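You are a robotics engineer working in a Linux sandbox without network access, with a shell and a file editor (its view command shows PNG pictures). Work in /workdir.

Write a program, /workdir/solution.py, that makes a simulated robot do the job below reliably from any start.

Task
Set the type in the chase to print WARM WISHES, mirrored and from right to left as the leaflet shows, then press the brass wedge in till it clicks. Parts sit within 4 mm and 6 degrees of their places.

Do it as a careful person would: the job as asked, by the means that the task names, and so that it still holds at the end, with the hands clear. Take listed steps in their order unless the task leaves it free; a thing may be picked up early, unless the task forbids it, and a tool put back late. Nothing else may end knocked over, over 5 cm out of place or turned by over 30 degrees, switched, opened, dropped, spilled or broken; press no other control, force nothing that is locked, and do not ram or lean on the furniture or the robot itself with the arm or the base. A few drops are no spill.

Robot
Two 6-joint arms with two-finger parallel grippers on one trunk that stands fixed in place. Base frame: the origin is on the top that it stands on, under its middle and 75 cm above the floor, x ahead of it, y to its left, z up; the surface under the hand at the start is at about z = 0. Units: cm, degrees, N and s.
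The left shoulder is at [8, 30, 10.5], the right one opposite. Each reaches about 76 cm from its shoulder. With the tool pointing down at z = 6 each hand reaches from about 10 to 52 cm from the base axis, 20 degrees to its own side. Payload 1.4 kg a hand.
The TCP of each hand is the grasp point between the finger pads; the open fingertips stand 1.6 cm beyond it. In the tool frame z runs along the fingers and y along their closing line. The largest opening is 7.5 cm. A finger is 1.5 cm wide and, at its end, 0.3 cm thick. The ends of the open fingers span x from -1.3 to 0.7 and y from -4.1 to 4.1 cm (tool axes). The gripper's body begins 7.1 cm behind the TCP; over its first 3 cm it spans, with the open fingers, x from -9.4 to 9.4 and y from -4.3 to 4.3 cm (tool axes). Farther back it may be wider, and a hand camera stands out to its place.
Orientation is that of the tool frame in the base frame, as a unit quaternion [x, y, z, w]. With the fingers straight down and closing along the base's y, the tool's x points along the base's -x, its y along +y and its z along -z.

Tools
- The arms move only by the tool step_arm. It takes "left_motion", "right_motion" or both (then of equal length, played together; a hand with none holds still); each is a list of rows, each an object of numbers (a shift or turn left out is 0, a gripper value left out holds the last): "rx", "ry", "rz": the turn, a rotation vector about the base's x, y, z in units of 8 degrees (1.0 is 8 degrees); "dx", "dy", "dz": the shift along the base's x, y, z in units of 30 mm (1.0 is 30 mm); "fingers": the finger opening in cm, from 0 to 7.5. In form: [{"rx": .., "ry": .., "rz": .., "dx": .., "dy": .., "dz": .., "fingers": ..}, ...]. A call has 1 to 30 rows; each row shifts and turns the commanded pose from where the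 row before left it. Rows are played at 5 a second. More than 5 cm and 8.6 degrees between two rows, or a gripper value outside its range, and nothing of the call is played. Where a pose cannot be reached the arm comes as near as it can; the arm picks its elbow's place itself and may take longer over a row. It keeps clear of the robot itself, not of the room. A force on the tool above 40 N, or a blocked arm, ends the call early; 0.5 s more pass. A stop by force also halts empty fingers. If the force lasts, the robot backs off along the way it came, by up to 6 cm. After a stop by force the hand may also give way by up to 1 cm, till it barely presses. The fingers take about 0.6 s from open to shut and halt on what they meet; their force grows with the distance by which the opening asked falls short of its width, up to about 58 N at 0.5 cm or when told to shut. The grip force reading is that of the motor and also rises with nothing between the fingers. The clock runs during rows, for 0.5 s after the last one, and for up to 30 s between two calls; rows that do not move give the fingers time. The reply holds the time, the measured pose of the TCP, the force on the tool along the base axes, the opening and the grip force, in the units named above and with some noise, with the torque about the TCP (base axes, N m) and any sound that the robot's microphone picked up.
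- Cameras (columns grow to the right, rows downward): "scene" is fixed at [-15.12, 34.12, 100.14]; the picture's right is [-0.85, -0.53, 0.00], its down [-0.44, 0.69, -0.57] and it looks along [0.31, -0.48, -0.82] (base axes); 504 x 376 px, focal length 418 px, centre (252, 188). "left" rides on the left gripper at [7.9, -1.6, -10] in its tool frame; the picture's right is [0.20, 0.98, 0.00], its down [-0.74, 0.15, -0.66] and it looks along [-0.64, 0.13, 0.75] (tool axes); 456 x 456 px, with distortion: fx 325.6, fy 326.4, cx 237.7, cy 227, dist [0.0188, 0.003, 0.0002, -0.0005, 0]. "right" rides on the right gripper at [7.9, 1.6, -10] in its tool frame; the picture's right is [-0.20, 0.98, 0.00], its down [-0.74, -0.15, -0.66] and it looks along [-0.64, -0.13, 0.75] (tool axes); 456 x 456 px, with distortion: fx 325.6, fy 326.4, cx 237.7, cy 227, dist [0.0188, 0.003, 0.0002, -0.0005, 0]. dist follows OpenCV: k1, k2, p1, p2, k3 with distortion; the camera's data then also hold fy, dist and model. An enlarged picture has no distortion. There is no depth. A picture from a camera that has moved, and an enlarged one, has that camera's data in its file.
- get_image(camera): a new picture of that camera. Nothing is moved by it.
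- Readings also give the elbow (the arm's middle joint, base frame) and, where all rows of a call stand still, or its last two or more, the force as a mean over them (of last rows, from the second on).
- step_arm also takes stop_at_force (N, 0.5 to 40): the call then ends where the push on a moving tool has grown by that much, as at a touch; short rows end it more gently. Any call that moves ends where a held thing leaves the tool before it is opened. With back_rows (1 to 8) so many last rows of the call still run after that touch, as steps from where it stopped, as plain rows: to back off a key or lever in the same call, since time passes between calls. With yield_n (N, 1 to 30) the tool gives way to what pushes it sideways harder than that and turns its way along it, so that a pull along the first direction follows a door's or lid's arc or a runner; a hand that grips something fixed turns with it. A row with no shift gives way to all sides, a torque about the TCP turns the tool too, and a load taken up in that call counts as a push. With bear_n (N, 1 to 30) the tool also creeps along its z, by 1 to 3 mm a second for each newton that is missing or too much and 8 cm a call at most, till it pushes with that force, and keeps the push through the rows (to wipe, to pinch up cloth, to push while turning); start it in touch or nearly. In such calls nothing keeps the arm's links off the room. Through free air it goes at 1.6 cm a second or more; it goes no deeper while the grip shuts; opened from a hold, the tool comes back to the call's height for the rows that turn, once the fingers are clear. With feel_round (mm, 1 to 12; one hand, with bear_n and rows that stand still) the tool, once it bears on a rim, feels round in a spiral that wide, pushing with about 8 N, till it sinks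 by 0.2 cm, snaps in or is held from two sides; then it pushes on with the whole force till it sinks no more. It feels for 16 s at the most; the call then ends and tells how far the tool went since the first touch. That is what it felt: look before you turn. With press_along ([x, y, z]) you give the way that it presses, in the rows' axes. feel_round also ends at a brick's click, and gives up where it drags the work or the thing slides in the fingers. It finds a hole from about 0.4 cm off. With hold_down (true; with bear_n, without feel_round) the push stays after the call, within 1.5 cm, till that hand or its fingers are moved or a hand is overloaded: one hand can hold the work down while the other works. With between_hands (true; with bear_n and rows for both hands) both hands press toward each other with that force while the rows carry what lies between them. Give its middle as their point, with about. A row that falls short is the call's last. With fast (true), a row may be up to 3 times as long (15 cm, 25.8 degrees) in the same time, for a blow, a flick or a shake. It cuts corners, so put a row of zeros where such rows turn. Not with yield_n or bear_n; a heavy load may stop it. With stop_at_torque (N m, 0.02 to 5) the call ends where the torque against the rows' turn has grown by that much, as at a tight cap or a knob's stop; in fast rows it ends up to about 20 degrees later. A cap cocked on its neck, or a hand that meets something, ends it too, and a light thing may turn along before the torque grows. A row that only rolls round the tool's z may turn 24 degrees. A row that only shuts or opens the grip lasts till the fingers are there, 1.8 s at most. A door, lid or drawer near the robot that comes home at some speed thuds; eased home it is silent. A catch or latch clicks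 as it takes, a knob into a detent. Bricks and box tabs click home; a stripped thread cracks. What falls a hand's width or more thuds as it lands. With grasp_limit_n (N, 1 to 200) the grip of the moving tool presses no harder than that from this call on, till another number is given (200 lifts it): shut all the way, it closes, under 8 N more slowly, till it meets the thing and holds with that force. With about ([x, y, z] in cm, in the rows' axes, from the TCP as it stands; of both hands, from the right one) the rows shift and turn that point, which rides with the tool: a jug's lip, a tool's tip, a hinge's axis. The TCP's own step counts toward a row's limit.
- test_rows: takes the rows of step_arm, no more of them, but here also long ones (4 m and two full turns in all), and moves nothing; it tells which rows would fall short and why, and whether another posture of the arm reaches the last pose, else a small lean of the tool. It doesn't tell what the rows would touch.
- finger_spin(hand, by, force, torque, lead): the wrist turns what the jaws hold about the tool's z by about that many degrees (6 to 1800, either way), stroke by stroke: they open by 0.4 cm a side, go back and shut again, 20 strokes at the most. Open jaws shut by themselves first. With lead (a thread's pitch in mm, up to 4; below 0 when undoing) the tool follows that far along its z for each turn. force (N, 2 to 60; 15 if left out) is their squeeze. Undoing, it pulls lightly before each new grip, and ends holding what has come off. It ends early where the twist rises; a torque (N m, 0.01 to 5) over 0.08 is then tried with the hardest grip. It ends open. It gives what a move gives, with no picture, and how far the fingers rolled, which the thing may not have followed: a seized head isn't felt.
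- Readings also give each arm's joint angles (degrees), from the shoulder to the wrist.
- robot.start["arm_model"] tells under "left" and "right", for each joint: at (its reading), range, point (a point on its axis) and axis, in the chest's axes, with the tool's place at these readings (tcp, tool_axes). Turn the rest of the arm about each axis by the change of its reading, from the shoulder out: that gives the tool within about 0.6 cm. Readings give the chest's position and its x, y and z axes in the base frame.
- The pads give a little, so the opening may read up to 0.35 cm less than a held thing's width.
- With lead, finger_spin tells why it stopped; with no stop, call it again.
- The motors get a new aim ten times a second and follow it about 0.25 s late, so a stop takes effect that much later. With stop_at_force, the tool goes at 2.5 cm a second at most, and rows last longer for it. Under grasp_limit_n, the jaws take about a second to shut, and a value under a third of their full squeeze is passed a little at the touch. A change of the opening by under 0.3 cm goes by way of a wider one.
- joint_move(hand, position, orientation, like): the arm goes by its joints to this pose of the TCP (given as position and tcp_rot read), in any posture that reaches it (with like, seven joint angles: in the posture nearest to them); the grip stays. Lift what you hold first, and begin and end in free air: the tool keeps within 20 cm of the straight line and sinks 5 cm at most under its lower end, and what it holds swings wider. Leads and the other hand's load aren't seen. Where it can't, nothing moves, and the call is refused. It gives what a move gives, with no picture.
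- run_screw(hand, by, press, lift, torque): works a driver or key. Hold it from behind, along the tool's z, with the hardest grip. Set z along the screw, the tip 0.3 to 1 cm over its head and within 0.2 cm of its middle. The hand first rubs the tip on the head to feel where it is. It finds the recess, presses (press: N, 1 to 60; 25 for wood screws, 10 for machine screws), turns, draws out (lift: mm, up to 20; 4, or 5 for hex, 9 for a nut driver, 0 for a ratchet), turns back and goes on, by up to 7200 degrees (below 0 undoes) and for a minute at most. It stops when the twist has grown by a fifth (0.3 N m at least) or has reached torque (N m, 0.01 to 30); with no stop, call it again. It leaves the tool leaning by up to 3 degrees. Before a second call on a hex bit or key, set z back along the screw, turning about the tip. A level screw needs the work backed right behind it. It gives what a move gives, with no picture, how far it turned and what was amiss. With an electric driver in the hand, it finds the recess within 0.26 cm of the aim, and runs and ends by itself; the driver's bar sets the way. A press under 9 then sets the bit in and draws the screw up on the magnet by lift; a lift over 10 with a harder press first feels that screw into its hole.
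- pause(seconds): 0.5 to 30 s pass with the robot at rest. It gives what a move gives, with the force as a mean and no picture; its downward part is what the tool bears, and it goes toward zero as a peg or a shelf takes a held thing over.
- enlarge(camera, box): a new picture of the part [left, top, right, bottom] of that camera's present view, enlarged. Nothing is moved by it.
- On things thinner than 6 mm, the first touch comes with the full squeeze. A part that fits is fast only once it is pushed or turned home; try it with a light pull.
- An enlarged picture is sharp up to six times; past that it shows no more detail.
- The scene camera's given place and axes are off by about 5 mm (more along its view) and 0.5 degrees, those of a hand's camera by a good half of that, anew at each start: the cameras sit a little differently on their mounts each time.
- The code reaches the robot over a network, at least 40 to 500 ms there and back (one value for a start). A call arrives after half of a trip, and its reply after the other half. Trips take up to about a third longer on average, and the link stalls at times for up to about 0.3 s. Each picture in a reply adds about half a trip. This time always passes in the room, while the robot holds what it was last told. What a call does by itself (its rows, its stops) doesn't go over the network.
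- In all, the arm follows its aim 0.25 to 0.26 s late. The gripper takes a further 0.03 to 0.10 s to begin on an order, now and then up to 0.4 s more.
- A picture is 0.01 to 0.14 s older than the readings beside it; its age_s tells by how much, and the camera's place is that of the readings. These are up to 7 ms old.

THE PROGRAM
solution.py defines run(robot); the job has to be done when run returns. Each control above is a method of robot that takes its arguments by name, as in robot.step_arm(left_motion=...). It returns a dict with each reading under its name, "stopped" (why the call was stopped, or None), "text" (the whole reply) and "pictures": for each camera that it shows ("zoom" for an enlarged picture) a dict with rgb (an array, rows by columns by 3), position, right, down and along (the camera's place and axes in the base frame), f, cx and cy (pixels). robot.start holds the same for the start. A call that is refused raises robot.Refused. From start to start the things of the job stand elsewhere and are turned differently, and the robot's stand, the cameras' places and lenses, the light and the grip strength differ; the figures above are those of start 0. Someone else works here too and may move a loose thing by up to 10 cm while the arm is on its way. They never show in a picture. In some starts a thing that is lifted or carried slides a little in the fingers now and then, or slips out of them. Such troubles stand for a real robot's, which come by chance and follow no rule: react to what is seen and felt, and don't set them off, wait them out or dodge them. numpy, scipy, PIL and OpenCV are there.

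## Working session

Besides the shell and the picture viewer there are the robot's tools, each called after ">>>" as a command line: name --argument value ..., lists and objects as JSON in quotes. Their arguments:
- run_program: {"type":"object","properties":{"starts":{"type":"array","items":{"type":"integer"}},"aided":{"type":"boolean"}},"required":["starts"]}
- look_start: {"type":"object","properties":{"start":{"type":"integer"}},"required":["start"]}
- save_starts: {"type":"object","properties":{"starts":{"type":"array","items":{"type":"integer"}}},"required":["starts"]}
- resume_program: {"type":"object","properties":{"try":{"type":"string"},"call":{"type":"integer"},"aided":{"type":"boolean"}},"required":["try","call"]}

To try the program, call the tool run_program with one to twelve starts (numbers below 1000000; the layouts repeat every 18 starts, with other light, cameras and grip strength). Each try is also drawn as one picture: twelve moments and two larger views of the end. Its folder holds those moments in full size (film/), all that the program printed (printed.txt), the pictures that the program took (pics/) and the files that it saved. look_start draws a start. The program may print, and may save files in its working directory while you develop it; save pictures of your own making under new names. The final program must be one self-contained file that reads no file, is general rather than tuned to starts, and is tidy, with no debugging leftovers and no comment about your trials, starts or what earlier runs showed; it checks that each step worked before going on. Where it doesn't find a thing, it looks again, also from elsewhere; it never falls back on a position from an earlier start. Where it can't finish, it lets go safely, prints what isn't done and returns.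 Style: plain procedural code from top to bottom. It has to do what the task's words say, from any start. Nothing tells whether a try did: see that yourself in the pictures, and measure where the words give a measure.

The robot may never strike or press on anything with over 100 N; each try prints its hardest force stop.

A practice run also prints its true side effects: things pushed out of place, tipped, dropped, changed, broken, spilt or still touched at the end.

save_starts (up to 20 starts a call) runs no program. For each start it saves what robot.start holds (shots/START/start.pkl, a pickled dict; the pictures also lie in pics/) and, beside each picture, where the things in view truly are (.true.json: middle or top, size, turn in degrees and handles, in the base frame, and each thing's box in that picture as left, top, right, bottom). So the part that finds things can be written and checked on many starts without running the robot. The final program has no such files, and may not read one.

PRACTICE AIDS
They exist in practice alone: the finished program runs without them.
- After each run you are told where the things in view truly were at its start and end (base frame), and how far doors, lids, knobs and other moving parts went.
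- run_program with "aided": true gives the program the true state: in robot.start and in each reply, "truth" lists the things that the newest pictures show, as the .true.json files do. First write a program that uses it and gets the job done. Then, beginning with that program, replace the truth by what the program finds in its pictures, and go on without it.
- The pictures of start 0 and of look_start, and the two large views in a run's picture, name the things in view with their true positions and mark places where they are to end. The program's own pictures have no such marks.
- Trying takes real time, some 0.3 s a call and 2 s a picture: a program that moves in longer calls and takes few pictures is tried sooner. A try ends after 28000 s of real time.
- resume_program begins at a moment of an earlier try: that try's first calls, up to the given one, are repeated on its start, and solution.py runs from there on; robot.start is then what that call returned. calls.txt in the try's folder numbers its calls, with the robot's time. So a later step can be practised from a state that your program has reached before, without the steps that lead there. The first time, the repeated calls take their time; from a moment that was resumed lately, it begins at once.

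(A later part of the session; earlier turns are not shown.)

```bash
cd /workdir && cat src/a_head.py src/b_arm.py src/c_view.py
```

```text
"""Set WARM * WISHES in the type chase, mirrored from the START end, and press the wedge home.

Lengths are in cm, angles in degrees unless a name says otherwise. A pose is a 4 x 4 matrix.
A block's frame has its origin under its middle, x to the right of its mirrored glyph and y to the
glyph's top. The chase's frame has its origin under its middle, x toward START and y like a set block.
"""
from itertools import product

import cv2
import numpy as np
from scipy.optimize import least_squares
from scipy.spatial.transform import Rotation

HANDS = ("right", "left")
LINE = "WARM*WISHES"
WEDGE, CHASE, FINGERS = "wedge", "chase", "fingers"
X, Y, Z = np.eye(3)

# Blocks: widths, and the glyphs' outlines (holes after a slash) in tenths of a mm.
WIDTH = {"W": 2.5, "A": 2.0, "R": 1.7, "M": 2.3, "*": 2.2, "I": 1.0, "S": 1.5, "H": 1.8, "E": 1.4,
         "O": 2.1, "N": 1.9, "T": 1.6, WEDGE: 1.4}
DEPTH, BODY, FACE, DRAFT = 2.6, 2.1, 2.3, 0.02
WEDGE_TOP, TAPER, WEDGE_FOOT = 3.2, 0.85, 1.0
GLYPHS = {
    "W": "-105 100 -65 -100 -27 -100 0 50 27 -100 65 -100 105 100 73 100 46 -55 18 100 -18 100 -46 -55 -73 100",
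    "A": "-21 100 -80 -100 -46 -100 -31 -48 31 -48 46 -100 80 -100 21 100 / 0 66 24 -17 -24 -17",
    "R": "-23 100 -45 85 -57 62 -57 28 -49 0 -27 -17 -65 -100 -32 -100 2 -25 34 -25 34 -100 65 -100 65 100"
         " / -13 69 34 69 34 7 -11 8 -26 23 -26 54",
    "M": "-95 100 -95 -100 -61 -100 -61 49 -14 -100 14 -100 61 49 61 -100 95 -100 95 100 44 100 0 -44 -44 100",
    "*": "15 -9 41 -9 58 -27 80 -21 99 0 80 21 58 27 41 9",
    "I": "-19 100 -19 -100 19 -100 19 100",
    "S": "-21 100 -44 84 -51 52 -26 47 -20 63 -11 71 9 72 23 61 23 45 16 27 -17 16 -42 5 -54 -24 -54 -55"
         " -46 -83 -23 -100 21 -100 46 -80 55 -47 30 -39 24 -59 8 -67 -14 -68 -29 -54 -27 -31 -14 -18"
         " 17 -9 41 7 49 35 48 62 40 85 18 100",
    "H": "-70 100 -70 -100 -36 -100 -36 -14 36 -14 36 -100 70 -100 70 100 36 100 36 20 -36 20 -36 100",
    "E": "-45 100 -45 70 25 70 25 17 -40 17 -40 -14 25 -14 25 -70 -50 -70 -50 -100 50 -100 50 100",
    "O": "-27 100 -66 73 -85 25 -85 -25 -66 -73 -27 -100 27 -100 66 -73 85 -25 85 25 66 73 27 100"
         " / -16 67 16 67 41 46 52 0 41 -46 16 -67 -16 -67 -41 -46 -52 0 -41 46",
    "N": "74 100 32 100 -42 -50 -42 100 -74 100 -74 -100 -32 -100 42 50 42 -100 74 -100",
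    "T": "-59 100 -59 70 -14 70 -14 -100 14 -100 14 70 59 70 59 100",
}

# The chase: half sizes of plate, rails and channel, and the heights of the channel's floor and the rails.
PLATE, RAILS, CHANNEL = (12.8, 3.95), (12.34, 2.36), (11.15, 1.36)
FLOOR, RAIL_TOP = 0.8, 1.8
INLAY = -11.75

# How far from tight each part is left, so that the play in the line is shared out; and the roll for tilting one in.
EASE = (-0.05,) * 8 + (0.08, 0.16, 0.24, 0.36)
ROLL = 15.0

# The gripper as balls in the tool frame: x, y (for a finger, outward from its pad), z and radius.
FINGER_BALLS = np.array([
    [0.3, 0.12, 1.35, 0.25], [-0.5, 0.12, 1.35, 0.25], [0.25, 0.18, 0.7, 0.36], [-0.9, 0.18, 0.7, 0.36],
    [0.15, 0.25, -0.2, 0.48], [-1.45, 0.25, -0.2, 0.48], [0.0, 0.5, -1.6, 0.7], [-2.4, 0.5, -1.6, 0.7],
    [-0.1, 0.9, -3.6, 1.0], [-3.7, 0.9, -3.3, 1.0], [-0.3, 1.3, -6.0, 1.4], [-5.6, 1.3, -5.3, 1.3],
    [-8.3, 1.3, -6.2, 1.4]])
PALM_BALLS = np.array([
    [-0.6, -3.4, -7.5, 1.5], [-0.6, 3.4, -7.5, 1.5], [-8.2, -3.4, -7.5, 1.5], [-8.2, 3.4, -7.5, 1.5],
    [-7.6, 0, -9.5, 2.3], [-4.4, 0, -11.5, 3.2], [-4.4, 0, -16.4, 3.6]])
MAST_BALLS = np.array([[0, 0, 2, 5.2], [0, 0, 6.5, 4.0], [-15, -4, 65, 5], [-15, 4, 65, 5]]
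                      + [[0.32 * (4 - z), 0, z, 2.9] for z in range(10, 62, 3)])
FINGER_EDGE = np.array([[-2.97, 0, -1.46], [-0.67, 0, 1.55], [0.46, 0, 1.57], [0.58, 0.22, 1.51], [0.6, 0.61, -0.77]])
TIP, WIDE_OPEN = 1.6, 7.5

# The map of the table: its cells, and the space between the arms that is taken to be free of tall things.
PITCH = 0.5
CELLS = np.stack(np.meshgrid(np.arange(-20, 80, PITCH), np.arange(-100, 70, PITCH), 0.0, indexing="ij"), -1)[:, :, 0]
CORE = (CELLS[..., 0] < 38) & (np.abs(CELLS[..., 1]) < 40)
LEAFLET_LEAN, TRAY_RIM = 0.27, 0.8


class Stuck(Exception):
    """The job cannot go on."""


# ---------------------------------------------------------------- poses

def frame(turn=None, place=(0, 0, 0)):
    turn = np.eye(3) if turn is None else np.asarray(turn)
    pose = np.zeros(turn.shape[:-2] + (4, 4))
    pose[..., :3, :3], pose[..., :3, 3], pose[..., 3, 3] = turn, place, 1
    return pose


def shift(x=0.0, y=0.0, z=0.0):
    return frame(None, (x, y, z))


def spin(axis, degrees):
    """The turn about a unit axis through the origin; degrees may be an array."""
    angle = np.radians(degrees)[..., None, None]
    cross = np.cross(np.eye(3), axis)
    return frame(np.eye(3) + np.sin(angle) * cross + (1 - np.cos(angle)) * (cross @ cross))


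def inverse(pose):
    return np.linalg.inv(pose)


def carry(pose, points):
    return np.asarray(points) @ np.swapaxes(pose[..., :3, :3], -1, -2) + (
        pose[..., None, :3, 3] if pose.ndim > 2 else pose[:3, 3])


def unit(vectors):
    return vectors / (np.linalg.norm(vectors, axis=-1, keepdims=True) + 1e-12)


def difference(goal, pose):
    """The shift and the rotation vector, in the base's axes, that take pose to goal."""
    turn = Rotation.from_matrix(goal[:3, :3] @ pose[:3, :3].T).as_rotvec(degrees=True)
    return np.r_[goal[:3, 3] - pose[:3, 3], turn]


def offset(step):
    return frame(Rotation.from_rotvec(step[3:], degrees=True).as_matrix(), step[:3])


def raised(pose, height):
    return shift(z=height) @ pose


def heading(pose):
    return np.degrees(np.arctan2(pose[1, 0], pose[0, 0]))


def tilt(pose):
    return np.degrees(np.arccos(np.clip(pose[2, 2], -1, 1)))


def pointing_down(place, yaw=0.0, lean=0.0):
    """A tool pose. At yaw 0 the camera is on the robot's side; a positive lean tips the hand toward it."""
    return shift(*place) @ spin(Z, yaw) @ spin(Y, 180.0 - lean)


# ---------------------------------------------------------------- the arms

def arm_from(start, hand):
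    """An arm's joints and its outline as balls, both in the posture of the start."""
    model, chest = start["arm_model"][hand], np.array(start["chest position"])
    used = [j for j, (low, high) in enumerate(model["range"]) if high > low]
    points, axes = np.array(model["point"])[used] + chest, unit(np.array(model["axis"])[used])
    tool = frame(np.array(model["tool_axes"]).T, model["tcp"] + chest)
    tool[:3, :3] = Rotation.from_matrix(tool[:3, :3]).as_matrix()
    wrist = carry(tool, PALM_BALLS[-1, :3])
    motor = wrist + 6.4 * unit(points[4] - wrist)
    balls = [(0, points[0] * [1, 1, 0] + 3 * Z, 4.2), (0, points[1], 4.2)]
    balls += [(1, points[1] + t * (points[2] - points[1]), r) for t, r in ((.25, 3.6), (.5, 3.6), (.75, 4), (1, 5.5))]
    balls += [(2, points[2] + t * (points[3] - points[2]), 4.5) for t in (.25, .5, .75, 1)]
    balls += [(3, motor, 4.4), (3, (motor + points[3]) / 2, 4.0)]
    lens = inverse(pose_in(start, hand)) @ camera_of(start["pictures"][hand])
    palm = np.vstack([PALM_BALLS, np.r_[lens[:3, 3] + [0.8, 0, -0.9], 1.8], np.r_[lens[:3, 3] * [0.5, 0.7, 1.1], 1.2]])
    return {"used": used, "at": np.array(model["at"])[used], "range": np.array(model["range"])[used],
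            "points": points, "axes": axes, "tool": tool, "balls": balls, "palm": palm,
            "slack": np.zeros(6), "given_lens": lens, "lens": lens, "held": None}


def links(arm, joints):
    """How far each link has moved from the posture of the start."""
    moved, chain = np.eye(4), []
    for j in range(6):
        turn = spin(arm["axes"][j], joints[..., j] - arm["at"][j])
        turn[..., :3, 3] = arm["points"][j] - turn[..., :3, :3] @ arm["points"][j]
        moved = moved @ turn
        chain.append(moved)
    return chain


def tool_at(arm, joints):
    return links(arm, joints)[5] @ arm["tool"]


def joints_for(arm, poses):
    """The joint angles for tool poses, and how many degrees they stay inside their ranges (-1: no reach)."""
    poses = np.asarray(poses).reshape(-1, 4, 4)
    on_roll = arm["points"][5] + np.outer([0, 15], arm["axes"][5])
    goal = carry(poses @ inverse(arm["tool"]), on_roll)
    reach, rest = goal[:, 0] - arm["points"][0], on_roll[0] - arm["points"][0]
    joints = np.tile(arm["at"], (len(poses), 1))
    swing = np.arctan2(reach[:, 1], reach[:, 0]) - np.arctan2(rest[1], rest[0])
    joints[:, 0] += np.degrees(swing) * arm["axes"][0, 2]
    for _ in range(16):
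        chain = links(arm, joints)
        here = carry(chain[4], on_roll)
        miss = (goal - here).reshape(-1, 6, 1)
        lever = np.stack([np.cross((chain[j][:, :3, :3] @ arm["axes"][j])[:, None],
                                   here - carry(chain[j], arm["points"][j:j + 1])).reshape(-1, 6)
                          for j in range(5)], axis=1)
        step = np.degrees(np.linalg.solve(lever @ lever.swapaxes(1, 2) + 0.3 * np.eye(5), lever @ miss)[..., 0])
        joints[:, :5] += step / np.maximum(1, np.abs(step).max(1, keepdims=True) / 20)
    tools = tool_at(arm, joints)
    along = np.sign(arm["axes"][5] @ arm["tool"][:3, 2])
    roll = np.arctan2((poses[:, :3, 0] * tools[:, :3, 1]).sum(1), (poses[:, :3, 0] * tools[:, :3, 0]).sum(1))
    joints[:, 5] = (joints[:, 5] + along * np.degrees(roll) + 180) % 360 - 180
    read = joints - arm["slack"]
    spare = np.minimum(read - arm["range"][:, 0], arm["range"][:, 1] - read).min(1)
    return joints, np.where(np.abs(miss).max((1, 2)) < 0.03, spare, -1.0)


def pose_in(reply, hand):
    return frame(Rotation.from_quat(reply[hand + "_tcp_rot"]).as_matrix(), reply[hand + "_position"])


def camera_of(picture):
    axes = np.array([picture["right"], picture["down"], picture["along"]]).T
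    return frame(Rotation.from_matrix(axes).as_matrix(), picture["position"])


def other_hand(hand):
    return HANDS[hand == "right"]


def read_pose(job, hand):
    return pose_in(job["now"], hand)


def read_joints(job, hand):
    return np.array(job["now"][hand + "_joint angles"])[job[hand]["used"]]


def true_joints(job, hand):
    return read_joints(job, hand) + job[hand]["slack"]


def correction(arm, joints):
    """What takes the tool's pose as read at these joint readings to its true pose."""
    return tool_at(arm, joints + arm["slack"]) @ inverse(tool_at(arm, joints))


def true_pose(job, hand):
    return correction(job[hand], read_joints(job, hand)) @ read_pose(job, hand)


def opening(job, hand):
    return job["now"][hand + "_gripper_width"]


# ---------------------------------------------------------------- room to move

def hand_balls(arm, width):
    return np.vstack([arm["palm"]] + [(FINGER_BALLS + [0, width / 2, 0, 0]) * [1, side, 1, 1] for side in (1, -1)])


def outline(arm, joints, width, load=None):
    """Centres and radii of the balls that cover an arm, its fingers and, as the last ones, its load."""
    chain = links(arm, np.atleast_2d(joints))
    hand = np.vstack([hand_balls(arm, width)] + ([] if load is None else [np.r_[carry(load, 1.2 * Z), 1.5]]))
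    centres = [carry(chain[link], centre[None]) for link, centre, _ in arm["balls"]]
    centres.append(carry(chain[5] @ arm["tool"], hand[:, :3]))
    return np.concatenate(centres, axis=1), np.r_[[ball[2] for ball in arm["balls"]], hand[:, 3]]


def gap_between(centres, radii, others, other_radii):
    squares = ((centres ** 2).sum(-1)[..., None] + (others ** 2).sum(-1)[..., None, :]
               - 2 * centres @ np.swapaxes(others, -1, -2))
    return (np.sqrt(np.maximum(squares, 0)) - radii[:, None] - other_radii).min((-1, -2))


def on_map(grid, points):
    cell = np.clip(np.rint((points[..., :2] - CELLS[0, 0, :2]) / PITCH).astype(int), 0, np.array(CORE.shape) - 1)
    return grid[cell[..., 0], cell[..., 1]]


def wall_gap(job, points):
    """How far points are from the walls, the leaflets (they lean back) and all that has not been seen yet."""
    return on_map(job["room"], points - points[..., 2:] * LEAFLET_LEAN * X)


def balls_now(job, hand):
    centres, radii = outline(job[hand], true_joints(job, hand), opening(job, hand))
    return centres[0], radii


def room_gap(job, hand, joints, width, load=None, other_arm=True):
    """The least distance from the arm to walls, leaflets, the mast, the other arm and its own foot."""
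    centres, radii = outline(job[hand], joints, width, load)
    others, other_radii = balls_now(job, other_hand(hand))
    count = len(others) if other_arm else 3
    return np.min([gap_between(centres[:, 10:], radii[10:], centres[:, :5], radii[:5]),
                   gap_between(centres, radii, MAST_BALLS[:, :3], MAST_BALLS[:, 3]),
                   gap_between(centres, radii, others[:count], other_radii[:count]) - 0.5,
                   (wall_gap(job, centres[:, 4:]) - radii[4:]).min(1)], axis=0)


def table_gap(job, hand, tools, width, boxes):
    """The least distance from the hand to boxes, given as (pose, low corner, high corner), and to the trays' rims."""
    balls = hand_balls(job[hand], width)
    centres, radii = carry(tools, balls[:, :3]), balls[:, 3]
    gaps = [(centres[..., 2] - radii - np.where(balls[:, 2] > -1, -1.0, TRAY_RIM)).min(1)]
    for pose, low, high in boxes:
        local = carry(inverse(pose), centres)
        gaps.append((np.linalg.norm(local - np.clip(local, low, high), axis=-1) - radii).min(1))
    return np.min(gaps, axis=0)


def cruise_gap(job, hand, joints, other_arm=True):
    """Like room_gap for the hand as it is now, which must also stay above all that lies on the table."""
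    held, width = job[hand]["held"], opening(job, hand)
    load = None if held is None else held["in_hand"]
    centres, radii = outline(job[hand], joints, width, load)
    above = (centres[:, 6:, 2] - radii[6:]).min(1) - (3.6 if held else 6.5)
    return np.minimum(room_gap(job, hand, joints, width, load, other_arm), above)


def between(start, goal, degrees):
    return np.linspace(start, goal, int(np.abs(goal - start).max() / degrees) + 2)


def plan_way(job, hand, goal):
    """Joint postures that lead from the present one to goal with room to spare, or None."""
    arm, start = job[hand], true_joints(job, hand)
    ends = cruise_gap(job, hand, np.array([start, goal]))

    def free(*stations):
        way = np.vstack([between(a, b, 3) for a, b in zip(stations, stations[1:])])
        gone, left = (np.abs(way - end).max(1) for end in (start, goal))
        needed = np.minimum(1.5, np.minimum(ends[0] - 0.2 + 0.04 * gone, ends[1] - 0.2 + 0.04 * left))
        return (cruise_gap(job, hand, way) >= needed).all()

    if free(start, goal):
        return [start, goal]
    chance = np.random.default_rng(0)
    for spread in (8, 16, 30, 45):
        vias = start + (goal - start) * np.sort(chance.random((150, 2, 1)), axis=1)
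        vias += (chance.normal(size=(150, 1, 6)) + 0.5 * chance.normal(size=(150, 2, 6))) * spread * 0.8
        vias = np.clip(vias, arm["range"][:, 0] + arm["slack"] + 4, arm["range"][:, 1] + arm["slack"] - 4)
        vias[..., 4] = np.clip(vias[..., 4], 40, 140)
        vias = vias[(cruise_gap(job, hand, vias.reshape(-1, 6)).reshape(-1, 2) > 1.5).all(1)]
        detour = sum(np.linalg.norm(b - a, axis=-1) for a, b in
                     ((start, vias[:, 0]), (vias[:, 0], vias[:, 1]), (vias[:, 1], goal)))
        for first, second in vias[np.argsort(detour)][:60]:
            if free(start, first, second, goal):
                return [start, first, second, goal]
    return None


# ---------------------------------------------------------------- moving

def rows_of(steps):
    names = ("dx", "dy", "dz", "rx", "ry", "rz")
    return [dict(zip(names, (np.asarray(step) / [3, 3, 3, 8, 8, 8]).tolist())) for step in steps]


def play(job, hand, steps, fingers=None, **options):
    """Run steps (shift in cm, turn in degrees) as rows. Returns whether the robot stopped them."""
    rows = rows_of(steps)
    if fingers is not None:
        rows[0]["fingers"] = float(fingers)
    for first in range(0, len(rows), 30):
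        job["now"] = job["robot"].step_arm(**{hand + "_motion": rows[first:first + 30]}, **options)
        if job["now"]["stopped"]:
            return True
    return False


def set_fingers(job, hand, width, **options):
    play(job, hand, np.zeros((3, 6)), width, **options)


def move(job, hand, goal, pace=1.5, **options):
    """Go straight to a true pose, by at most pace cm a row. Returns whether the robot stopped it."""
    arm = job[hand]
    joints, spare = joints_for(arm, goal)
    read = joints[0] - arm["slack"] if spare[0] > -1 else read_joints(job, hand)
    step = difference(inverse(correction(arm, read)) @ goal, read_pose(job, hand))
    count = int(max(np.linalg.norm(step[:3]) / pace, np.linalg.norm(step[3:]) / 5)) + 1
    return play(job, hand, [step / count] * count, **options)


def can_reach(job, hand, goal):
    """Ask the robot whether it would go straight to a pose that is near."""
    rows = rows_of([difference(goal, true_pose(job, hand))])
    return "short" not in job["robot"].test_rows(**{hand + "_motion": rows})["text"]


def is_at(job, hand, goal, cm, degrees):
    miss = difference(goal, true_pose(job, hand))
    return np.linalg.norm(miss[:3]) < cm and np.linalg.norm(miss[3:]) < degrees


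def settle(job, hand, goal, cm=0.3, degrees=2.0, tries=3):
    """Correct the pose until the readings agree with goal."""
    for _ in range(tries):
        if is_at(job, hand, goal, cm, degrees) or move(job, hand, goal):
            break
    return is_at(job, hand, goal, cm, degrees)


def travel(job, hand, goal, fingers=None):
    """Take the hand through free air to a true pose. Returns whether it got there."""
    arm = job[hand]
    joints, spare = joints_for(arm, goal)
    way = plan_way(job, hand, joints[0]) if spare[0] > 0 else None
    if way is None:
        return False
    postures = np.vstack([between(a, b, 0.7) for a, b in zip(way, way[1:])])
    poses = tool_at(arm, postures - arm["slack"])
    steps, last = [], read_pose(job, hand)
    for index, pose in enumerate(poses):
        step = difference(pose, last)
        ease = min(1.0, 0.35 + 0.05 * min(index, len(poses) - index))
        if np.linalg.norm(step[:3]) > 2.6 * ease or np.linalg.norm(step[3:]) > 6 * ease or index == len(poses) - 1:
            steps.append(step)
            last = pose
    return not play(job, hand, steps, fingers) and (is_at(job, hand, goal, 0.6, 3) or
                                                    is_at(job, hand, goal, 3, 10) and settle(job, hand, goal, 0.6, 3))


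def make_way(job, hand, point):
    """Swing the other arm away from where this hand is going to work."""
    other = other_hand(hand)
    arm, lane = job[other], np.linspace(job[hand]["points"][0], point, 8)

    def distance(joints):
        centres = outline(arm, joints, WIDE_OPEN)[0][:, 5:, None]
        return np.minimum(np.linalg.norm((centres - lane)[..., :2], axis=-1).min((1, 2)), 26)

    now = true_joints(job, other)
    poses = np.array([shift(*arm["points"][0, :2]) @ spin(Z, swing) @ pointing_down((reach, 0, 13))
                      for swing, reach in product(range(-105, 106, 15), (20, 26))])
    joints, spare = joints_for(arm, poses)
    gain = distance(joints) - distance(now) - np.abs(joints - now).max(1) / 40
    gain[(spare < 4) | (cruise_gap(job, other, joints) < 1.5)] = 0
    for index in np.argsort(-gain)[:4]:
        if gain[index] < 2 or travel(job, other, poses[index]):
            break


# ---------------------------------------------------------------- pictures

def project(view, points):
    local = (np.asarray(points) - view["pose"][:3, 3]) @ view["pose"][:3, :3]
    return np.clip(local[..., :2] / np.maximum(local[..., 2:], 0.01) * view["f"] + view["centre"], -9999, 9999)


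def sample(view, layer, points):
    """A layer of the picture where a grid of points appears in it; 0 outside the picture."""
    return cv2.remap(view[layer], project(view, points).astype(np.float32), None, cv2.INTER_LINEAR)


def eye_of(view):
    return view["pose"][:3, 3]


def scale_at(view, point):
    """Pixels to the cm."""
    return view["f"] / max((point - eye_of(view)) @ view["pose"][:3, 2], 1.0)


def finger_corners(width, side):
    profile = ((0.75, TIP + 0.15, 0.4), (-0.8, TIP + 0.15, 0.4), (0.8, -5.5, 2.6), (-9.4, -5.5, 2.6))
    return np.array([(x, side * (width / 2 + y), z) for x, z, thick in profile for y in (-0.08, thick)])


def tool_in(job, view):
    """The true pose of the tool whose camera took a picture."""
    return view["pose"] @ inverse(job[view["camera"]]["lens"])


def clear_of_robot(job, view, fingers=(1, -1)):
    """A layer that is 0 where the robot is in the picture and 1 elsewhere."""
    clear = np.ones(view["tone"].shape[:2], np.float32)
    balls = [MAST_BALLS]
    for hand in HANDS:
        balls.append(np.column_stack(balls_now(job, hand))[:10 if hand == view["camera"] else None])
        if hand == view["camera"]:
            palm = np.array(list(product((1.2, -9.4), (-6.5, 6.5), (-6.7, -7))))
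            for corners in [palm] + [finger_corners(opening(job, hand), side) for side in fingers]:
                pixels = project(view, carry(tool_in(job, view), corners))
                cv2.fillConvexPoly(clear, cv2.convexHull(pixels.astype(np.int32)), 0)
    for ball in np.vstack(balls):
        if (ball[:3] - eye_of(view)) @ view["pose"][:3, 2] > ball[3]:
            middle = project(view, ball[:3]).astype(int).tolist()
            cv2.circle(clear, middle, int(ball[3] * scale_at(view, ball[:3])), 0, -1)
    return clear


def placed_camera(job, view):
    """Where the camera truly was for a picture, as far as the arm's errors are known by now."""
    if view["camera"] == "scene":
        return view["read"]
    arm = job[view["camera"]]
    return correction(arm, view["joints"]) @ view["read"] @ inverse(arm["given_lens"]) @ arm["lens"]


def view_of(job, camera, picture):
    """A picture with its camera's data. Its tone holds the log of red, and how warm and how yellow each pixel is."""
    logs = cv2.GaussianBlur(np.log(picture["rgb"].astype(np.float32) + 12), (0, 0), 0.8)
    view = {"camera": camera, "read": camera_of(picture), "f": picture["f"],
            "centre": np.array([picture["cx"], picture["cy"]]) - 0.5,
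            "joints": None if camera == "scene" else read_joints(job, camera),
            "tone": logs @ np.float32([[1, 1, -0.6], [0, 0, 1], [0, -1, -0.4]])}
    view["pose"] = placed_camera(job, view)
    view["clear"] = clear_of_robot(job, view)
    return view


def look(job, camera, point=None, span=None):
    """Take a picture without distortion: the whole view, or one that is span cm wide around a point."""
    lens = job["robot"].start["pictures"][camera]
    size = np.array(lens["rgb"].shape[1::-1])
    middle, half = size / 2, size / 2
    if point is not None:
        pose = camera_of(lens) if camera == "scene" else true_pose(job, camera) @ job[camera]["lens"]
        whole = {"pose": pose, "f": lens["f"], "centre": (lens["cx"], lens["cy"])}
        half = half * np.clip(span * scale_at(whole, point) / size.min(), 1 / 6, 1)
        middle = np.clip(project(whole, point), half, size - half)
    box = np.r_[middle - half, middle + half].astype(int).tolist()
    return view_of(job, camera, job["robot"].enlarge(camera=camera, box=box)["pictures"]["zoom"])


def viewpoints(job, hand, point, distance, slant=15.0, toward=None):
    """Tool poses that have point in the free half of the hand's picture, with their costs, best first.

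    The camera should be about this far away, look this many degrees off the vertical, and look along toward.
    """
    arm = job[hand]
    yaw, lean, ahead, stretch = np.array(list(product(
        range(0, 360, 20), (-25, -12, 0, 15, 30), (20, 32), (0.8, 1, 1.25, 1.6)))).T
    poses = spin(Z, yaw) @ spin(Y, 180 - lean)
    sight = (poses @ arm["lens"] @ spin(X, 41 - ahead))[:, :3, 2]
    eyes = point - sight * (distance * stretch)[:, None]
    poses[:, :3, 3] = eyes - poses[:, :3, :3] @ arm["lens"][:3, 3]
    joints, spare = joints_for(arm, poses)
    cost = (np.abs(np.degrees(np.arccos(-sight[:, 2])) - slant) / 15 + 4 * np.abs(np.log(stretch))
            + np.abs(joints - true_joints(job, hand)).max(1) / 120 + np.abs(lean) / 60)
    if toward is not None:
        cost += 3 * (1 - unit(sight[:, :2]) @ toward[:2])
    good = np.flatnonzero(spare > 4)
    if len(good):
        rays = point + np.linspace(0.1, 0.8, 8)[:, None] * (eyes[good] - point)[:, None]
        own, radii = outline(arm, joints[good], WIDE_OPEN)
        hidden = np.minimum(gap_between(rays, np.zeros(8), own[:, :10], radii[:10]),
                            gap_between(rays, np.zeros(8), MAST_BALLS[:, :3], MAST_BALLS[:, 3]))
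        cost[good] += np.clip(2 - hidden, 0, 4) * 2
        good = good[cruise_gap(job, hand, joints[good], False) > 1.2]
    return [(cost[index], hand, poses[index]) for index in good[np.argsort(cost[good])]]


def aim(job, hands, point, distance, **wishes):
    """Bring one of these hands' cameras to bear on a point. Returns that hand, or None."""
    options = [option for hand in hands for option in viewpoints(job, hand, point, distance, **wishes)[:3]]
    for _, hand, pose in sorted(options, key=lambda option: option[0]):
        make_way(job, hand, pose[:3, 3])
        if travel(job, hand, pose, None if job[hand]["held"] else WIDE_OPEN):
            return hand
    return None
```

```bash
cd /workdir && cat src/d_find.py
```

```text
# ---------------------------------------------------------------- shapes

def ring(half_x, half_y, z, x=0.0):
    return np.array([(x - half_x, -half_y, z), (x + half_x, -half_y, z), (x + half_x, half_y, z), (x - half_x, half_y, z)])


def glyph_loops(kind):
    """A glyph's outlines, each run through with the ink on its left."""
    loops = [np.array(text.split(), float).reshape(-1, 2) / 100 for text in GLYPHS.get(kind, "").split("/") if text]
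    if kind == "*":
        loops = [np.vstack([loops[0] @ spin(Z, turn)[:2, :2].T for turn in range(0, 360, 60)])]
    return [loop if (cv2.contourArea(np.float32(loop), True) > 0) == (index == 0) else loop[::-1]
            for index, loop in enumerate(loops)]


def shape_of(kind):
    """A thing's edges, cut into short pieces, and the boxes that fill it."""
    if kind == CHASE:
        rings = [ring(*PLATE, FLOOR), ring(0.3, 0.8, RAIL_TOP, INLAY)]
        rings += [ring(*half, z) for half, z in product((RAILS, CHANNEL), (FLOOR, RAIL_TOP))]
        boxes = [((-PLATE[0], -PLATE[1], 0), (*PLATE, FLOOR))]
        for side in (1, -1):
            boxes.append(np.sort([(-RAILS[0], side * CHANNEL[1], 0), (RAILS[0], side * RAILS[1], RAIL_TOP)], axis=0))
            boxes.append(np.sort([(side * CHANNEL[0], -RAILS[1], 0), (side * RAILS[0], RAILS[1], RAIL_TOP)], axis=0))
        edges, size = [], np.array([2 * PLATE[0], 2 * PLATE[1], RAIL_TOP])
    elif kind == FINGERS:
        lines = [(FINGER_EDGE + WIDE_OPEN / 2 * Y) * [1, side, 1] for side in (1, -1)]
        edges, rings, boxes, size = [(a, b, 0) for line in lines for a, b in zip(line, line[1:])], [], [], np.zeros(3)
    else:
        width = WIDTH[kind]
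        levels = ((WEDGE_FOOT, 0), (width, TAPER), (width, WEDGE_TOP)) if kind == WEDGE else ((width, 0), (width, BODY))
        rings = [ring(wide / 2, DEPTH / 2, z) for wide, z in levels]
        edges = [(a, b, 0) for low, high in zip(rings, rings[1:]) for a, b in zip(low, high)]
        boxes = [(low[0], low[2] * [1, 1, 0] + high[0, 2] * Z) for low, high in zip(rings, rings[1:])]
        rings, size = [rings[0], rings[-1]], np.array([width, DEPTH, WEDGE_TOP if kind == WEDGE else FACE])
    glyph = [np.column_stack([loop, np.full(len(loop), BODY)]) for loop in glyph_loops(kind)]
    for inked, loops in enumerate((rings, glyph)):
        edges += [(a, b, inked) for loop in loops for a, b in zip(loop, np.roll(loop, -1, axis=0))]
    pieces = []
    for a, b, inked in edges:
        count = max(1, round(np.linalg.norm((b - a) * [0.45 if kind == CHASE else 1, 1, 1]) / 0.3))
        pieces += [(a + (b - a) * (index + 0.5) / count, (b - a) / count / 2, inked) for index in range(count)]
    points, halves, inked = (np.array(column) for column in zip(*pieces))
    return {"points": points, "halves": halves, "inked": inked > 0, "boxes": np.array(boxes, float), "size": size,
            "middle": size * Z / 2}


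SHAPES = {kind: shape_of(kind) for kind in (*WIDTH, CHASE, FINGERS)}


def filled_chase(line):
    """The chase's shape with the blocks of a line in it. The last two lend it their edges."""
    shape = shape_of(CHASE)
    for index, (kind, slot) in enumerate(line):
        part = SHAPES[kind]
        added = {"boxes": np.sort(carry(slot, part["boxes"]), axis=1)}
        if index >= len(line) - 2:
            added.update(points=carry(slot, part["points"]), halves=part["halves"] @ slot[:3, :3].T, inked=part["inked"])
        shape.update({key: np.concatenate([shape[key], values]) for key, values in added.items()})
    return shape


def middle_of(kind, pose):
    return carry(pose, SHAPES[kind]["middle"])


def boxes_of(kind, pose):
    return [(pose, low, high) for low, high in SHAPES[kind]["boxes"]]


def resting(kind, turns, place, ground=0.0):
    """Poses with these turns whose middle is over place and whose lowest corner is on the ground."""
    shape, poses = SHAPES[kind], np.array(turns)
    height = ground + np.abs(poses[..., 2, :3]) @ shape["size"] / 2
    poses[..., :3, 3] = place * (X + Y) + height[..., None] * Z - poses[..., :3, :3] @ shape["middle"]
    return poses


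def hidden(points, eye, boxes):
    """Which points have one of the boxes between themselves and the eye; all in the boxes' own frame."""
    ray = eye - points + 1e-9
    covered = np.zeros(ray.shape[:-1], bool)
    for low, high in boxes:
        first, second = (low + 0.02 - points) / ray, (high - 0.02 - points) / ray
        enter, leave = np.minimum(first, second).max(-1), np.maximum(first, second).min(-1)
        covered = covered | (enter < leave) & (leave > 0) & (enter < 1)
    return covered


def edges_seen(kind, poses, eye):
    """Where the pieces of a thing's edges appear to the eye, and which of them it can see, for several poses."""
    shape = SHAPES[kind]
    eyes = carry(inverse(poses), eye[None])
    outward = unit(np.cross(shape["halves"], Z))
    behind = shape["inked"] & (((eyes - shape["points"]) * (outward * (FACE - BODY) + DRAFT * Z)).sum(-1) < 0)
    points = shape["points"] + behind[..., None] * ((FACE - BODY) * Z - DRAFT * outward)
    facing = unit(eyes - shape["middle"])[..., 2] > 0.3
    seen = ~hidden(points, eyes, shape["boxes"]) & (facing | ~shape["inked"])
    return carry(poses, points), shape["halves"] @ np.swapaxes(poses[:, :3, :3], 1, 2), seen


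# ---------------------------------------------------------------- matching shapes to a picture

def contrast(change, inked, faint=0.04):
    """How much a change of tone across an edge looks like one: ink must be darker, other edges may go either way."""
    strength = np.where(inked, np.maximum(change[..., 0], 0) / 2, np.linalg.norm(change * [1, 1.3, 3], axis=-1))
    return strength ** 2 / (strength ** 2 + faint ** 2)


def edge_peaks(view, pixels, along, inked, reach, faint):
    """Look across each piece of edge: the offsets in pixels of the changes of tone there, and their contrasts."""
    across, steps = unit(along[:, ::-1] * [-1, 1]), np.arange(-reach - 1, reach + 2)
    grid = (pixels[:, None, None] + steps[:, None, None] * across[:, None, None]
            + np.linspace(-0.7, 0.7, 5)[:, None] * along[:, None, None]).astype(np.float32).reshape(len(pixels), -1, 2)
    tone = cv2.remap(view["tone"], grid, None, cv2.INTER_LINEAR).reshape(len(pixels), -1, 5, 3).mean(2)
    clear = cv2.remap(view["clear"], grid, None, cv2.INTER_LINEAR).reshape(len(pixels), -1, 5).min(2) > 0.99
    change = tone[:, 2:] - tone[:, :-2]
    strength = np.where(inked[:, None], np.maximum(change[..., 0], 0), np.linalg.norm(change * [1, 1.3, 3], axis=-1))
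    before, here, after = strength[:, :-2], strength[:, 1:-1], strength[:, 2:]
    weights = contrast(change[:, 1:-1], inked[:, None], faint) * ((here > before) & (here >= after) & clear[:, 4:] & clear[:, :-4])
    offsets = steps[2:-2] + np.clip((before - after) / (2 * (before - 2 * here + after) - 1e-9), -0.5, 0.5)
    best = np.argsort(-weights, axis=1)[:, :min(14, reach)]
    return np.take_along_axis(offsets, best, 1), np.take_along_axis(weights, best, 1)


def fit(view, kind, pose, spread, axes=np.eye(3), others=(), faint=0.04):
    """Bring a thing's edges onto those in the picture, starting from a pose that is known within spread.

    spread holds cm along and degrees about the axes; others are boxes that may hide the thing.
    Returns the pose with the shares of edges that are in sight and that match, or None.
    """
    shape, chance = SHAPES[kind], np.random.default_rng(0)
    pivot = frame(axes, middle_of(kind, pose))
    local, state = inverse(pivot) @ pose, np.zeros(6)

    def posed(values):
        return pivot @ offset(values * spread) @ local

    narrow, fine = 1.0, max(1.0, 0.022 * scale_at(view, pivot[:3, 3]))
    for _ in range(5):
        points, halves, seen = (item[0] for item in edges_seen(kind, posed(state)[None], eye_of(view)))
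        facing = seen.sum()
        seen &= sample(view, "clear", points[None])[0] > 0.99
        for other, low, high in others:
            seen &= ~hidden(carry(inverse(other), points), carry(inverse(other), eye_of(view)), [(low, high)])
        if seen.sum() < 12:
            return None
        points, inked = points[seen], shape["inked"][seen]
        pixels = project(view, points)
        along = project(view, points + halves[seen]) - pixels
        moved = [project(view, carry(posed(state + step) @ inverse(posed(state)), points)) for step in 0.01 * np.eye(6)]
        lever = ((np.array(moved) - pixels) * unit(along[:, ::-1] * [-1, 1])).sum(-1).T / 0.01
        doubt = narrow * np.median(np.linalg.norm(lever, axis=1))
        reach = int(np.clip(2.5 * doubt, 4 * fine, 110))
        offsets, weights = edge_peaks(view, pixels, along, inked, reach, faint)
        coarse, trials = max(1.3 * fine, doubt / 6), np.zeros((1, 6))
        if doubt > 2 * fine:
            table = (weights[:, None] * np.exp(
                -0.5 * ((np.arange(-reach, reach + 1)[:, None] - offsets[:, None]) / coarse) ** 2)).max(2)
            table[:, [0, -1]] = 0
            trials = np.vstack([trials, chance.normal(size=(int(min(5000, 150 * doubt)), 6)) * narrow])
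            columns = np.clip(np.rint(trials @ lever.T).astype(int) + reach, 0, 2 * reach)
            votes = table[np.arange(len(table)), columns].sum(1) - 0.5 * ((trials + state) ** 2).sum(1)
            trials = trials[np.argsort(-votes)[:int(min(40, 2 * doubt))]]
        for width in np.geomspace(1.3 * coarse, fine, 9):
            misses = offsets - (trials @ lever.T)[..., None]
            matches = weights * np.exp(-0.5 * (misses / width) ** 2)
            nearest = matches.argmax(2)[..., None]
            matches, misses = (np.take_along_axis(item, nearest, 2)[..., 0] for item in (matches, misses))
            normal = (matches[:, None] * lever.T) @ lever / width ** 2 + 2 * np.eye(6)
            pull = (matches * misses) @ lever / width ** 2 - 2 * (trials + state)
            trials = trials + np.linalg.solve(normal, pull[..., None])[..., 0]
        best = np.argmax(matches.sum(1) - 0.7 * ((trials + state) ** 2).sum(1))
        state, matches, narrow = state + trials[best], matches[best], narrow / 3.5
        if doubt < 2 * fine and np.abs(lever @ trials[best]).max() < 2 * fine:
            break
    length = 2 * np.linalg.norm(halves[seen], axis=1)
    body, ink = (matches[part] @ length[part] / (length[part].sum() + 0.3) for part in (~inked, inked))
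    return {"kind": kind, "pose": posed(state), "sight": seen.sum() / facing, "body": body, "ink": ink,
            "inked": inked.sum() / max(1, shape["inked"].sum()), "score": (matches - 0.5) @ length, "view": view}


def guesses(view, poses_of, point, reach, pitch):
    """Slide the edges of posed things over the table around a point. Returns (votes, kind, pose), best first.

    poses_of holds poses at the point for each kind; reach is how far they slide in steps of pitch.
    """
    slide = int(reach / pitch)
    half = slide + int((14 if CHASE in poses_of else 4.5) / pitch)
    steps = (np.arange(3 * (2 * half + 1)) - 3 * half - 1) * pitch / 3
    plane = point + steps[:, None, None] * X + steps[:, None] * Y
    tone, clear = (cv2.resize(sample(view, layer, plane), (2 * half + 1,) * 2, interpolation=cv2.INTER_AREA)
                   for layer in ("tone", "clear"))
    slopes = np.stack(np.gradient(cv2.GaussianBlur(tone, (0, 0), 0.6), axis=(0, 1))) * 1.3
    clear, near = cv2.erode(clear, np.ones((5, 5))) > 0.99, cv2.getStructuringElement(cv2.MORPH_CROSS, (3, 3))
    layers = []
    for inked, angle in product((False, True), np.radians(np.arange(16) * 22.5)):
        across, beside = (np.cos(turn) * slopes[0] + np.sin(turn) * slopes[1] for turn in (angle, angle + np.pi / 2))
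        strength = np.linalg.norm(across, axis=-1)
        aligned = (strength ** 2 / (strength ** 2 + (beside ** 2).sum(-1) + 1e-9)) ** 3
        match = (contrast(across, inked) * aligned * clear).astype(np.float32)
        layers.append(np.where(clear, 50 * (match + cv2.dilate(match, near)) - 40, -8).astype(np.int8))
    windows = np.lib.stride_tricks.sliding_window_view(np.array(layers), (2 * slide + 1,) * 2, axis=(1, 2))

    def on_plane(points):
        ray = points - eye_of(view)
        return (eye_of(view) + ray * (point[2] - eye_of(view)[2]) / ray[..., 2:] - point)[..., :2] / pitch

    found = []
    for kind, poses in poses_of.items():
        shape = SHAPES[kind]
        points, halves, seen = edges_seen(kind, poses, eye_of(view))
        cells = on_plane(points)
        along = on_plane(points + halves) - cells
        layer = np.rint(np.arctan2(-along[..., 0], along[..., 1]) * 8 / np.pi).astype(int) % 16 + 16 * shape["inked"]
        cells = np.clip(np.rint(cells).astype(int) + half - slide, 0, 2 * (half - slide))
        length = 0.02 * np.linalg.norm(shape["halves"], axis=1).mean()
        for pose, shown, index, cell in zip(poses, seen, layer, cells):
            votes = windows[index[shown], cell[shown, 0], cell[shown, 1]].sum(0, dtype=np.int16)
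            best = np.array(np.unravel_index(votes.argmax(), votes.shape))
            found.append((votes.max() * length, kind, shift(*(best - slide) * pitch) @ pose))
    return sorted(found, key=lambda guess: -guess[0])


# ---------------------------------------------------------------- finding things

UPRIGHT = spin(Z, np.arange(0, 360, 10))
TIPPED = np.vstack([UPRIGHT @ spin(axis, angle) for axis, angle in ((Y, 90), (Y, -90), (X, 90), (X, -90), (X, 180))])


def table_in_sight(view, cells=CELLS, slant=60):
    return (sample(view, "clear", cells) > 0.99) & (unit(eye_of(view) - cells)[..., 2] > np.cos(np.radians(slant)))


def read_colours(job, view):
    """Add layers for wood, trays, tan blocks, brass and grey, judged against the wood that this camera has seen."""
    tones = sample(view, "tone", CELLS)[table_in_sight(view) & (CELLS[..., 0] > -5)]
    tones = tones[(tones[:, 1] > 0.33) & (np.abs(tones[:, 2] + 0.04) < 0.07)]
    known = job["wood tones"].setdefault(view["camera"], [(0.64, -0.035)])
    if len(tones) > 300:
        known += [(np.percentile(tones[:, 1], 60), np.median(tones[:, 2]))] * 2
    warm, yellow = np.moveaxis(cv2.GaussianBlur(view["tone"], (0, 0), 1.0)[..., 1:] - np.median(known, axis=0), -1, 0)
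    for name, mask in (("wood", (warm > -0.24) & (np.abs(yellow) < 0.04)),
                       ("tray", (warm > -0.3) & (yellow < -0.15) | (warm < -0.55) & (yellow > 0.15)),
                       ("tan", (warm > -0.3) & (yellow > 0.04)),
                       ("brass", (warm > 0.17) & (yellow > 0.08)),
                       ("grey", (warm < -0.3) & (np.abs(yellow) < 0.15))):
        view[name] = mask * view["clear"]


def silhouette(view, kind, pose, grow=0.0):
    """A mask of the pixels that a thing covers."""
    shape, mask = SHAPES[kind], np.zeros(view["clear"].shape, np.uint8)
    corners = shape["middle"] + (shape["size"] / 2 + grow) * list(product((1, -1), repeat=3))
    return cv2.fillConvexPoly(mask, cv2.convexHull(np.rint(project(view, carry(pose, corners))).astype(np.int32)), 1) > 0


def likeness(view, kind, pose):
    """How well the dark and the light of a block's face go with its glyph, from -1 to 1."""
    steps = np.arange(-1.2, 1.21, 0.06)
    ink = np.zeros((len(steps),) * 2, np.uint8)
    loops = [np.rint((loop + 1.2) / 0.06 * 8).astype(np.int32) for loop in glyph_loops(kind)]
    cv2.fillPoly(ink, loops, 1, shift=3)
    face = carry(pose, steps[:, None, None] * Y + steps[:, None] * X + (BODY + FACE) / 2 * Z)
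    shown = (sample(view, "clear", face) > 0.99) & (np.abs(steps) < WIDTH[kind] / 2 - 0.08)
    if shown.sum() < 100 or np.ptp(ink[shown]) == 0:
        return 0.0
    return -np.corrcoef(ink[shown], sample(view, "tone", face)[shown, 0])[0, 1]


def judge(found):
    """Add to a fit how much of it has the thing's colour and how like its glyph it is."""
    view, kind, pose = found["view"], found["kind"], found["pose"]
    inside = silhouette(view, kind, pose, -0.15) & (view["clear"] > 0)
    found["brass"], found["tan"] = (view[layer][inside].sum() / (inside.sum() + 1) for layer in ("brass", "tan"))
    found["like"] = likeness(view, kind, pose) if kind in GLYPHS and found["inked"] > 0.3 else 0.0
    return found


def along_ray(view, point):
    ray = unit(point - eye_of(view))
    side = unit(np.cross(ray, view["pose"][:3, 1]))
    return np.column_stack([side, np.cross(ray, side), ray])


def refit(view, kind, pose, cm=0.15, depth=1.0, degrees=4.0, others=()):
    """Fit a thing that is known within cm across the line of sight and within depth along it."""
    axes = along_ray(view, middle_of(kind, pose))
    found = fit(view, kind, pose, np.array([cm, cm, depth, degrees, degrees, degrees]), axes, others)
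    return found and judge(found)


def identify(view, point, kinds, turns):
    """The best fit among these kinds and turns for what lies near a point."""
    tried, fits = [], []
    for _, kind, pose in guesses(view, {kind: resting(kind, turns, point, 0.15) for kind in kinds}, point, 1.7, 0.12):
        misses = [np.abs(difference(pose, before)) for same, before in tried if same == kind]
        if all(miss[:3].max() > 0.4 or miss[3:].max() > 25 for miss in misses):
            tried.append((kind, pose))
            fits.append(refit(view, kind, pose))
        if len(tried) == 5:
            break
    return max(filter(None, fits), key=lambda found: found["score"], default=None)


def is_sure(found):
    """Whether a fit shows enough of a block's glyph, or of the wedge's brass, to name it."""
    if found is None or found["sight"] < 0.7 or found["body"] < 0.6:
        return False
    if found["kind"] == WEDGE:
        return found["brass"] > 0.55 and found["body"] > 0.68
    return found["like"] > 0.65 and found["ink"] > 0.55 and found["score"] > 4


def recognise(view, point):
    """The best fit for what lies near a point, upright or not."""
    found = identify(view, point, WIDTH, UPRIGHT)
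    if is_sure(found) and found["kind"] != WEDGE:
        return found
    kinds = [WEDGE] if found and found["brass"] > 0.4 else [*sorted(set(LINE)), WEDGE]
    fits = filter(None, [found, identify(view, point, kinds, TIPPED)])
    return max(fits, key=lambda item: item["score"], default=None)


def next_spot(view, tan, where):
    """The point at block height, among these cells, that has most tan around it, or None."""
    share = cv2.GaussianBlur(sample({**view, "tan": tan}, "tan", CELLS + 1.5 * Z), (0, 0), 0.9 / PITCH) * where
    cell = np.unravel_index(share.argmax(), share.shape)
    return CELLS[cell] + 1.5 * Z if share[cell] > 0.2 else None


def inlay_sign(view, pose):
    """How much warmer than the rails beside it the end bar is where the brass inlay should be."""
    spots = carry(pose, [[(INLAY, y, RAIL_TOP) for y in (-0.5, 0, 0.5, -1.8, 1.8)]])
    warm = sample(view, "tone", spots)[0, :, 1]
    return np.median(warm[:3]) - warm[3:].max() if sample(view, "clear", spots).min() > 0.99 else 0.0


def find_chase(view, point, reach):
    """The chase within reach of a point, or None. It is sure if the inlay shows which end is which."""
    poses = resting(CHASE, spin(Z, np.arange(0, 180, 2.5)), point)
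    best = guesses(view, {CHASE: poses}, point * (X + Y) + 1.3 * Z, reach, 0.25)[:2]
    fits = [refit(view, CHASE, pose, 0.5, 1.0, 2.5) for _, _, pose in best]
    found = max(filter(None, fits), key=lambda item: item["score"], default=None)
    if found is None or found["body"] < 0.68 or found["score"] < 25:
        return None
    signs = [inlay_sign(view, found["pose"] @ spin(Z, turn)) for turn in (0, 180)]
    found["pose"] = found["pose"] @ spin(Z, 180 * np.argmax(signs))
    found["sure"] = max(signs) - max(0, min(signs)) > 0.25
    return found


def grey_spots(view):
    """The middles of the few grey patches on the table that are nearest to the chase in size."""
    sight = table_in_sight(view, slant=66) & (CELLS[..., 0] > -5)
    grey, seen = sample(view, "grey", CELLS) * sight, sight.astype(np.float32)
    around = cv2.GaussianBlur(grey, (0, 0), 9 / PITCH) / (cv2.GaussianBlur(seen, (0, 0), 9 / PITCH) + 0.01)
    stand_out = cv2.GaussianBlur(grey, (0, 0), 4 / PITCH) - around
    spots = []
    while stand_out.max() > 0.13 and len(spots) < 3:
        spots.append(CELLS[np.unravel_index(stand_out.argmax(), CORE.shape)])
        stand_out[np.linalg.norm(CELLS - spots[-1], axis=-1) < 10] = 0
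    return spots
```

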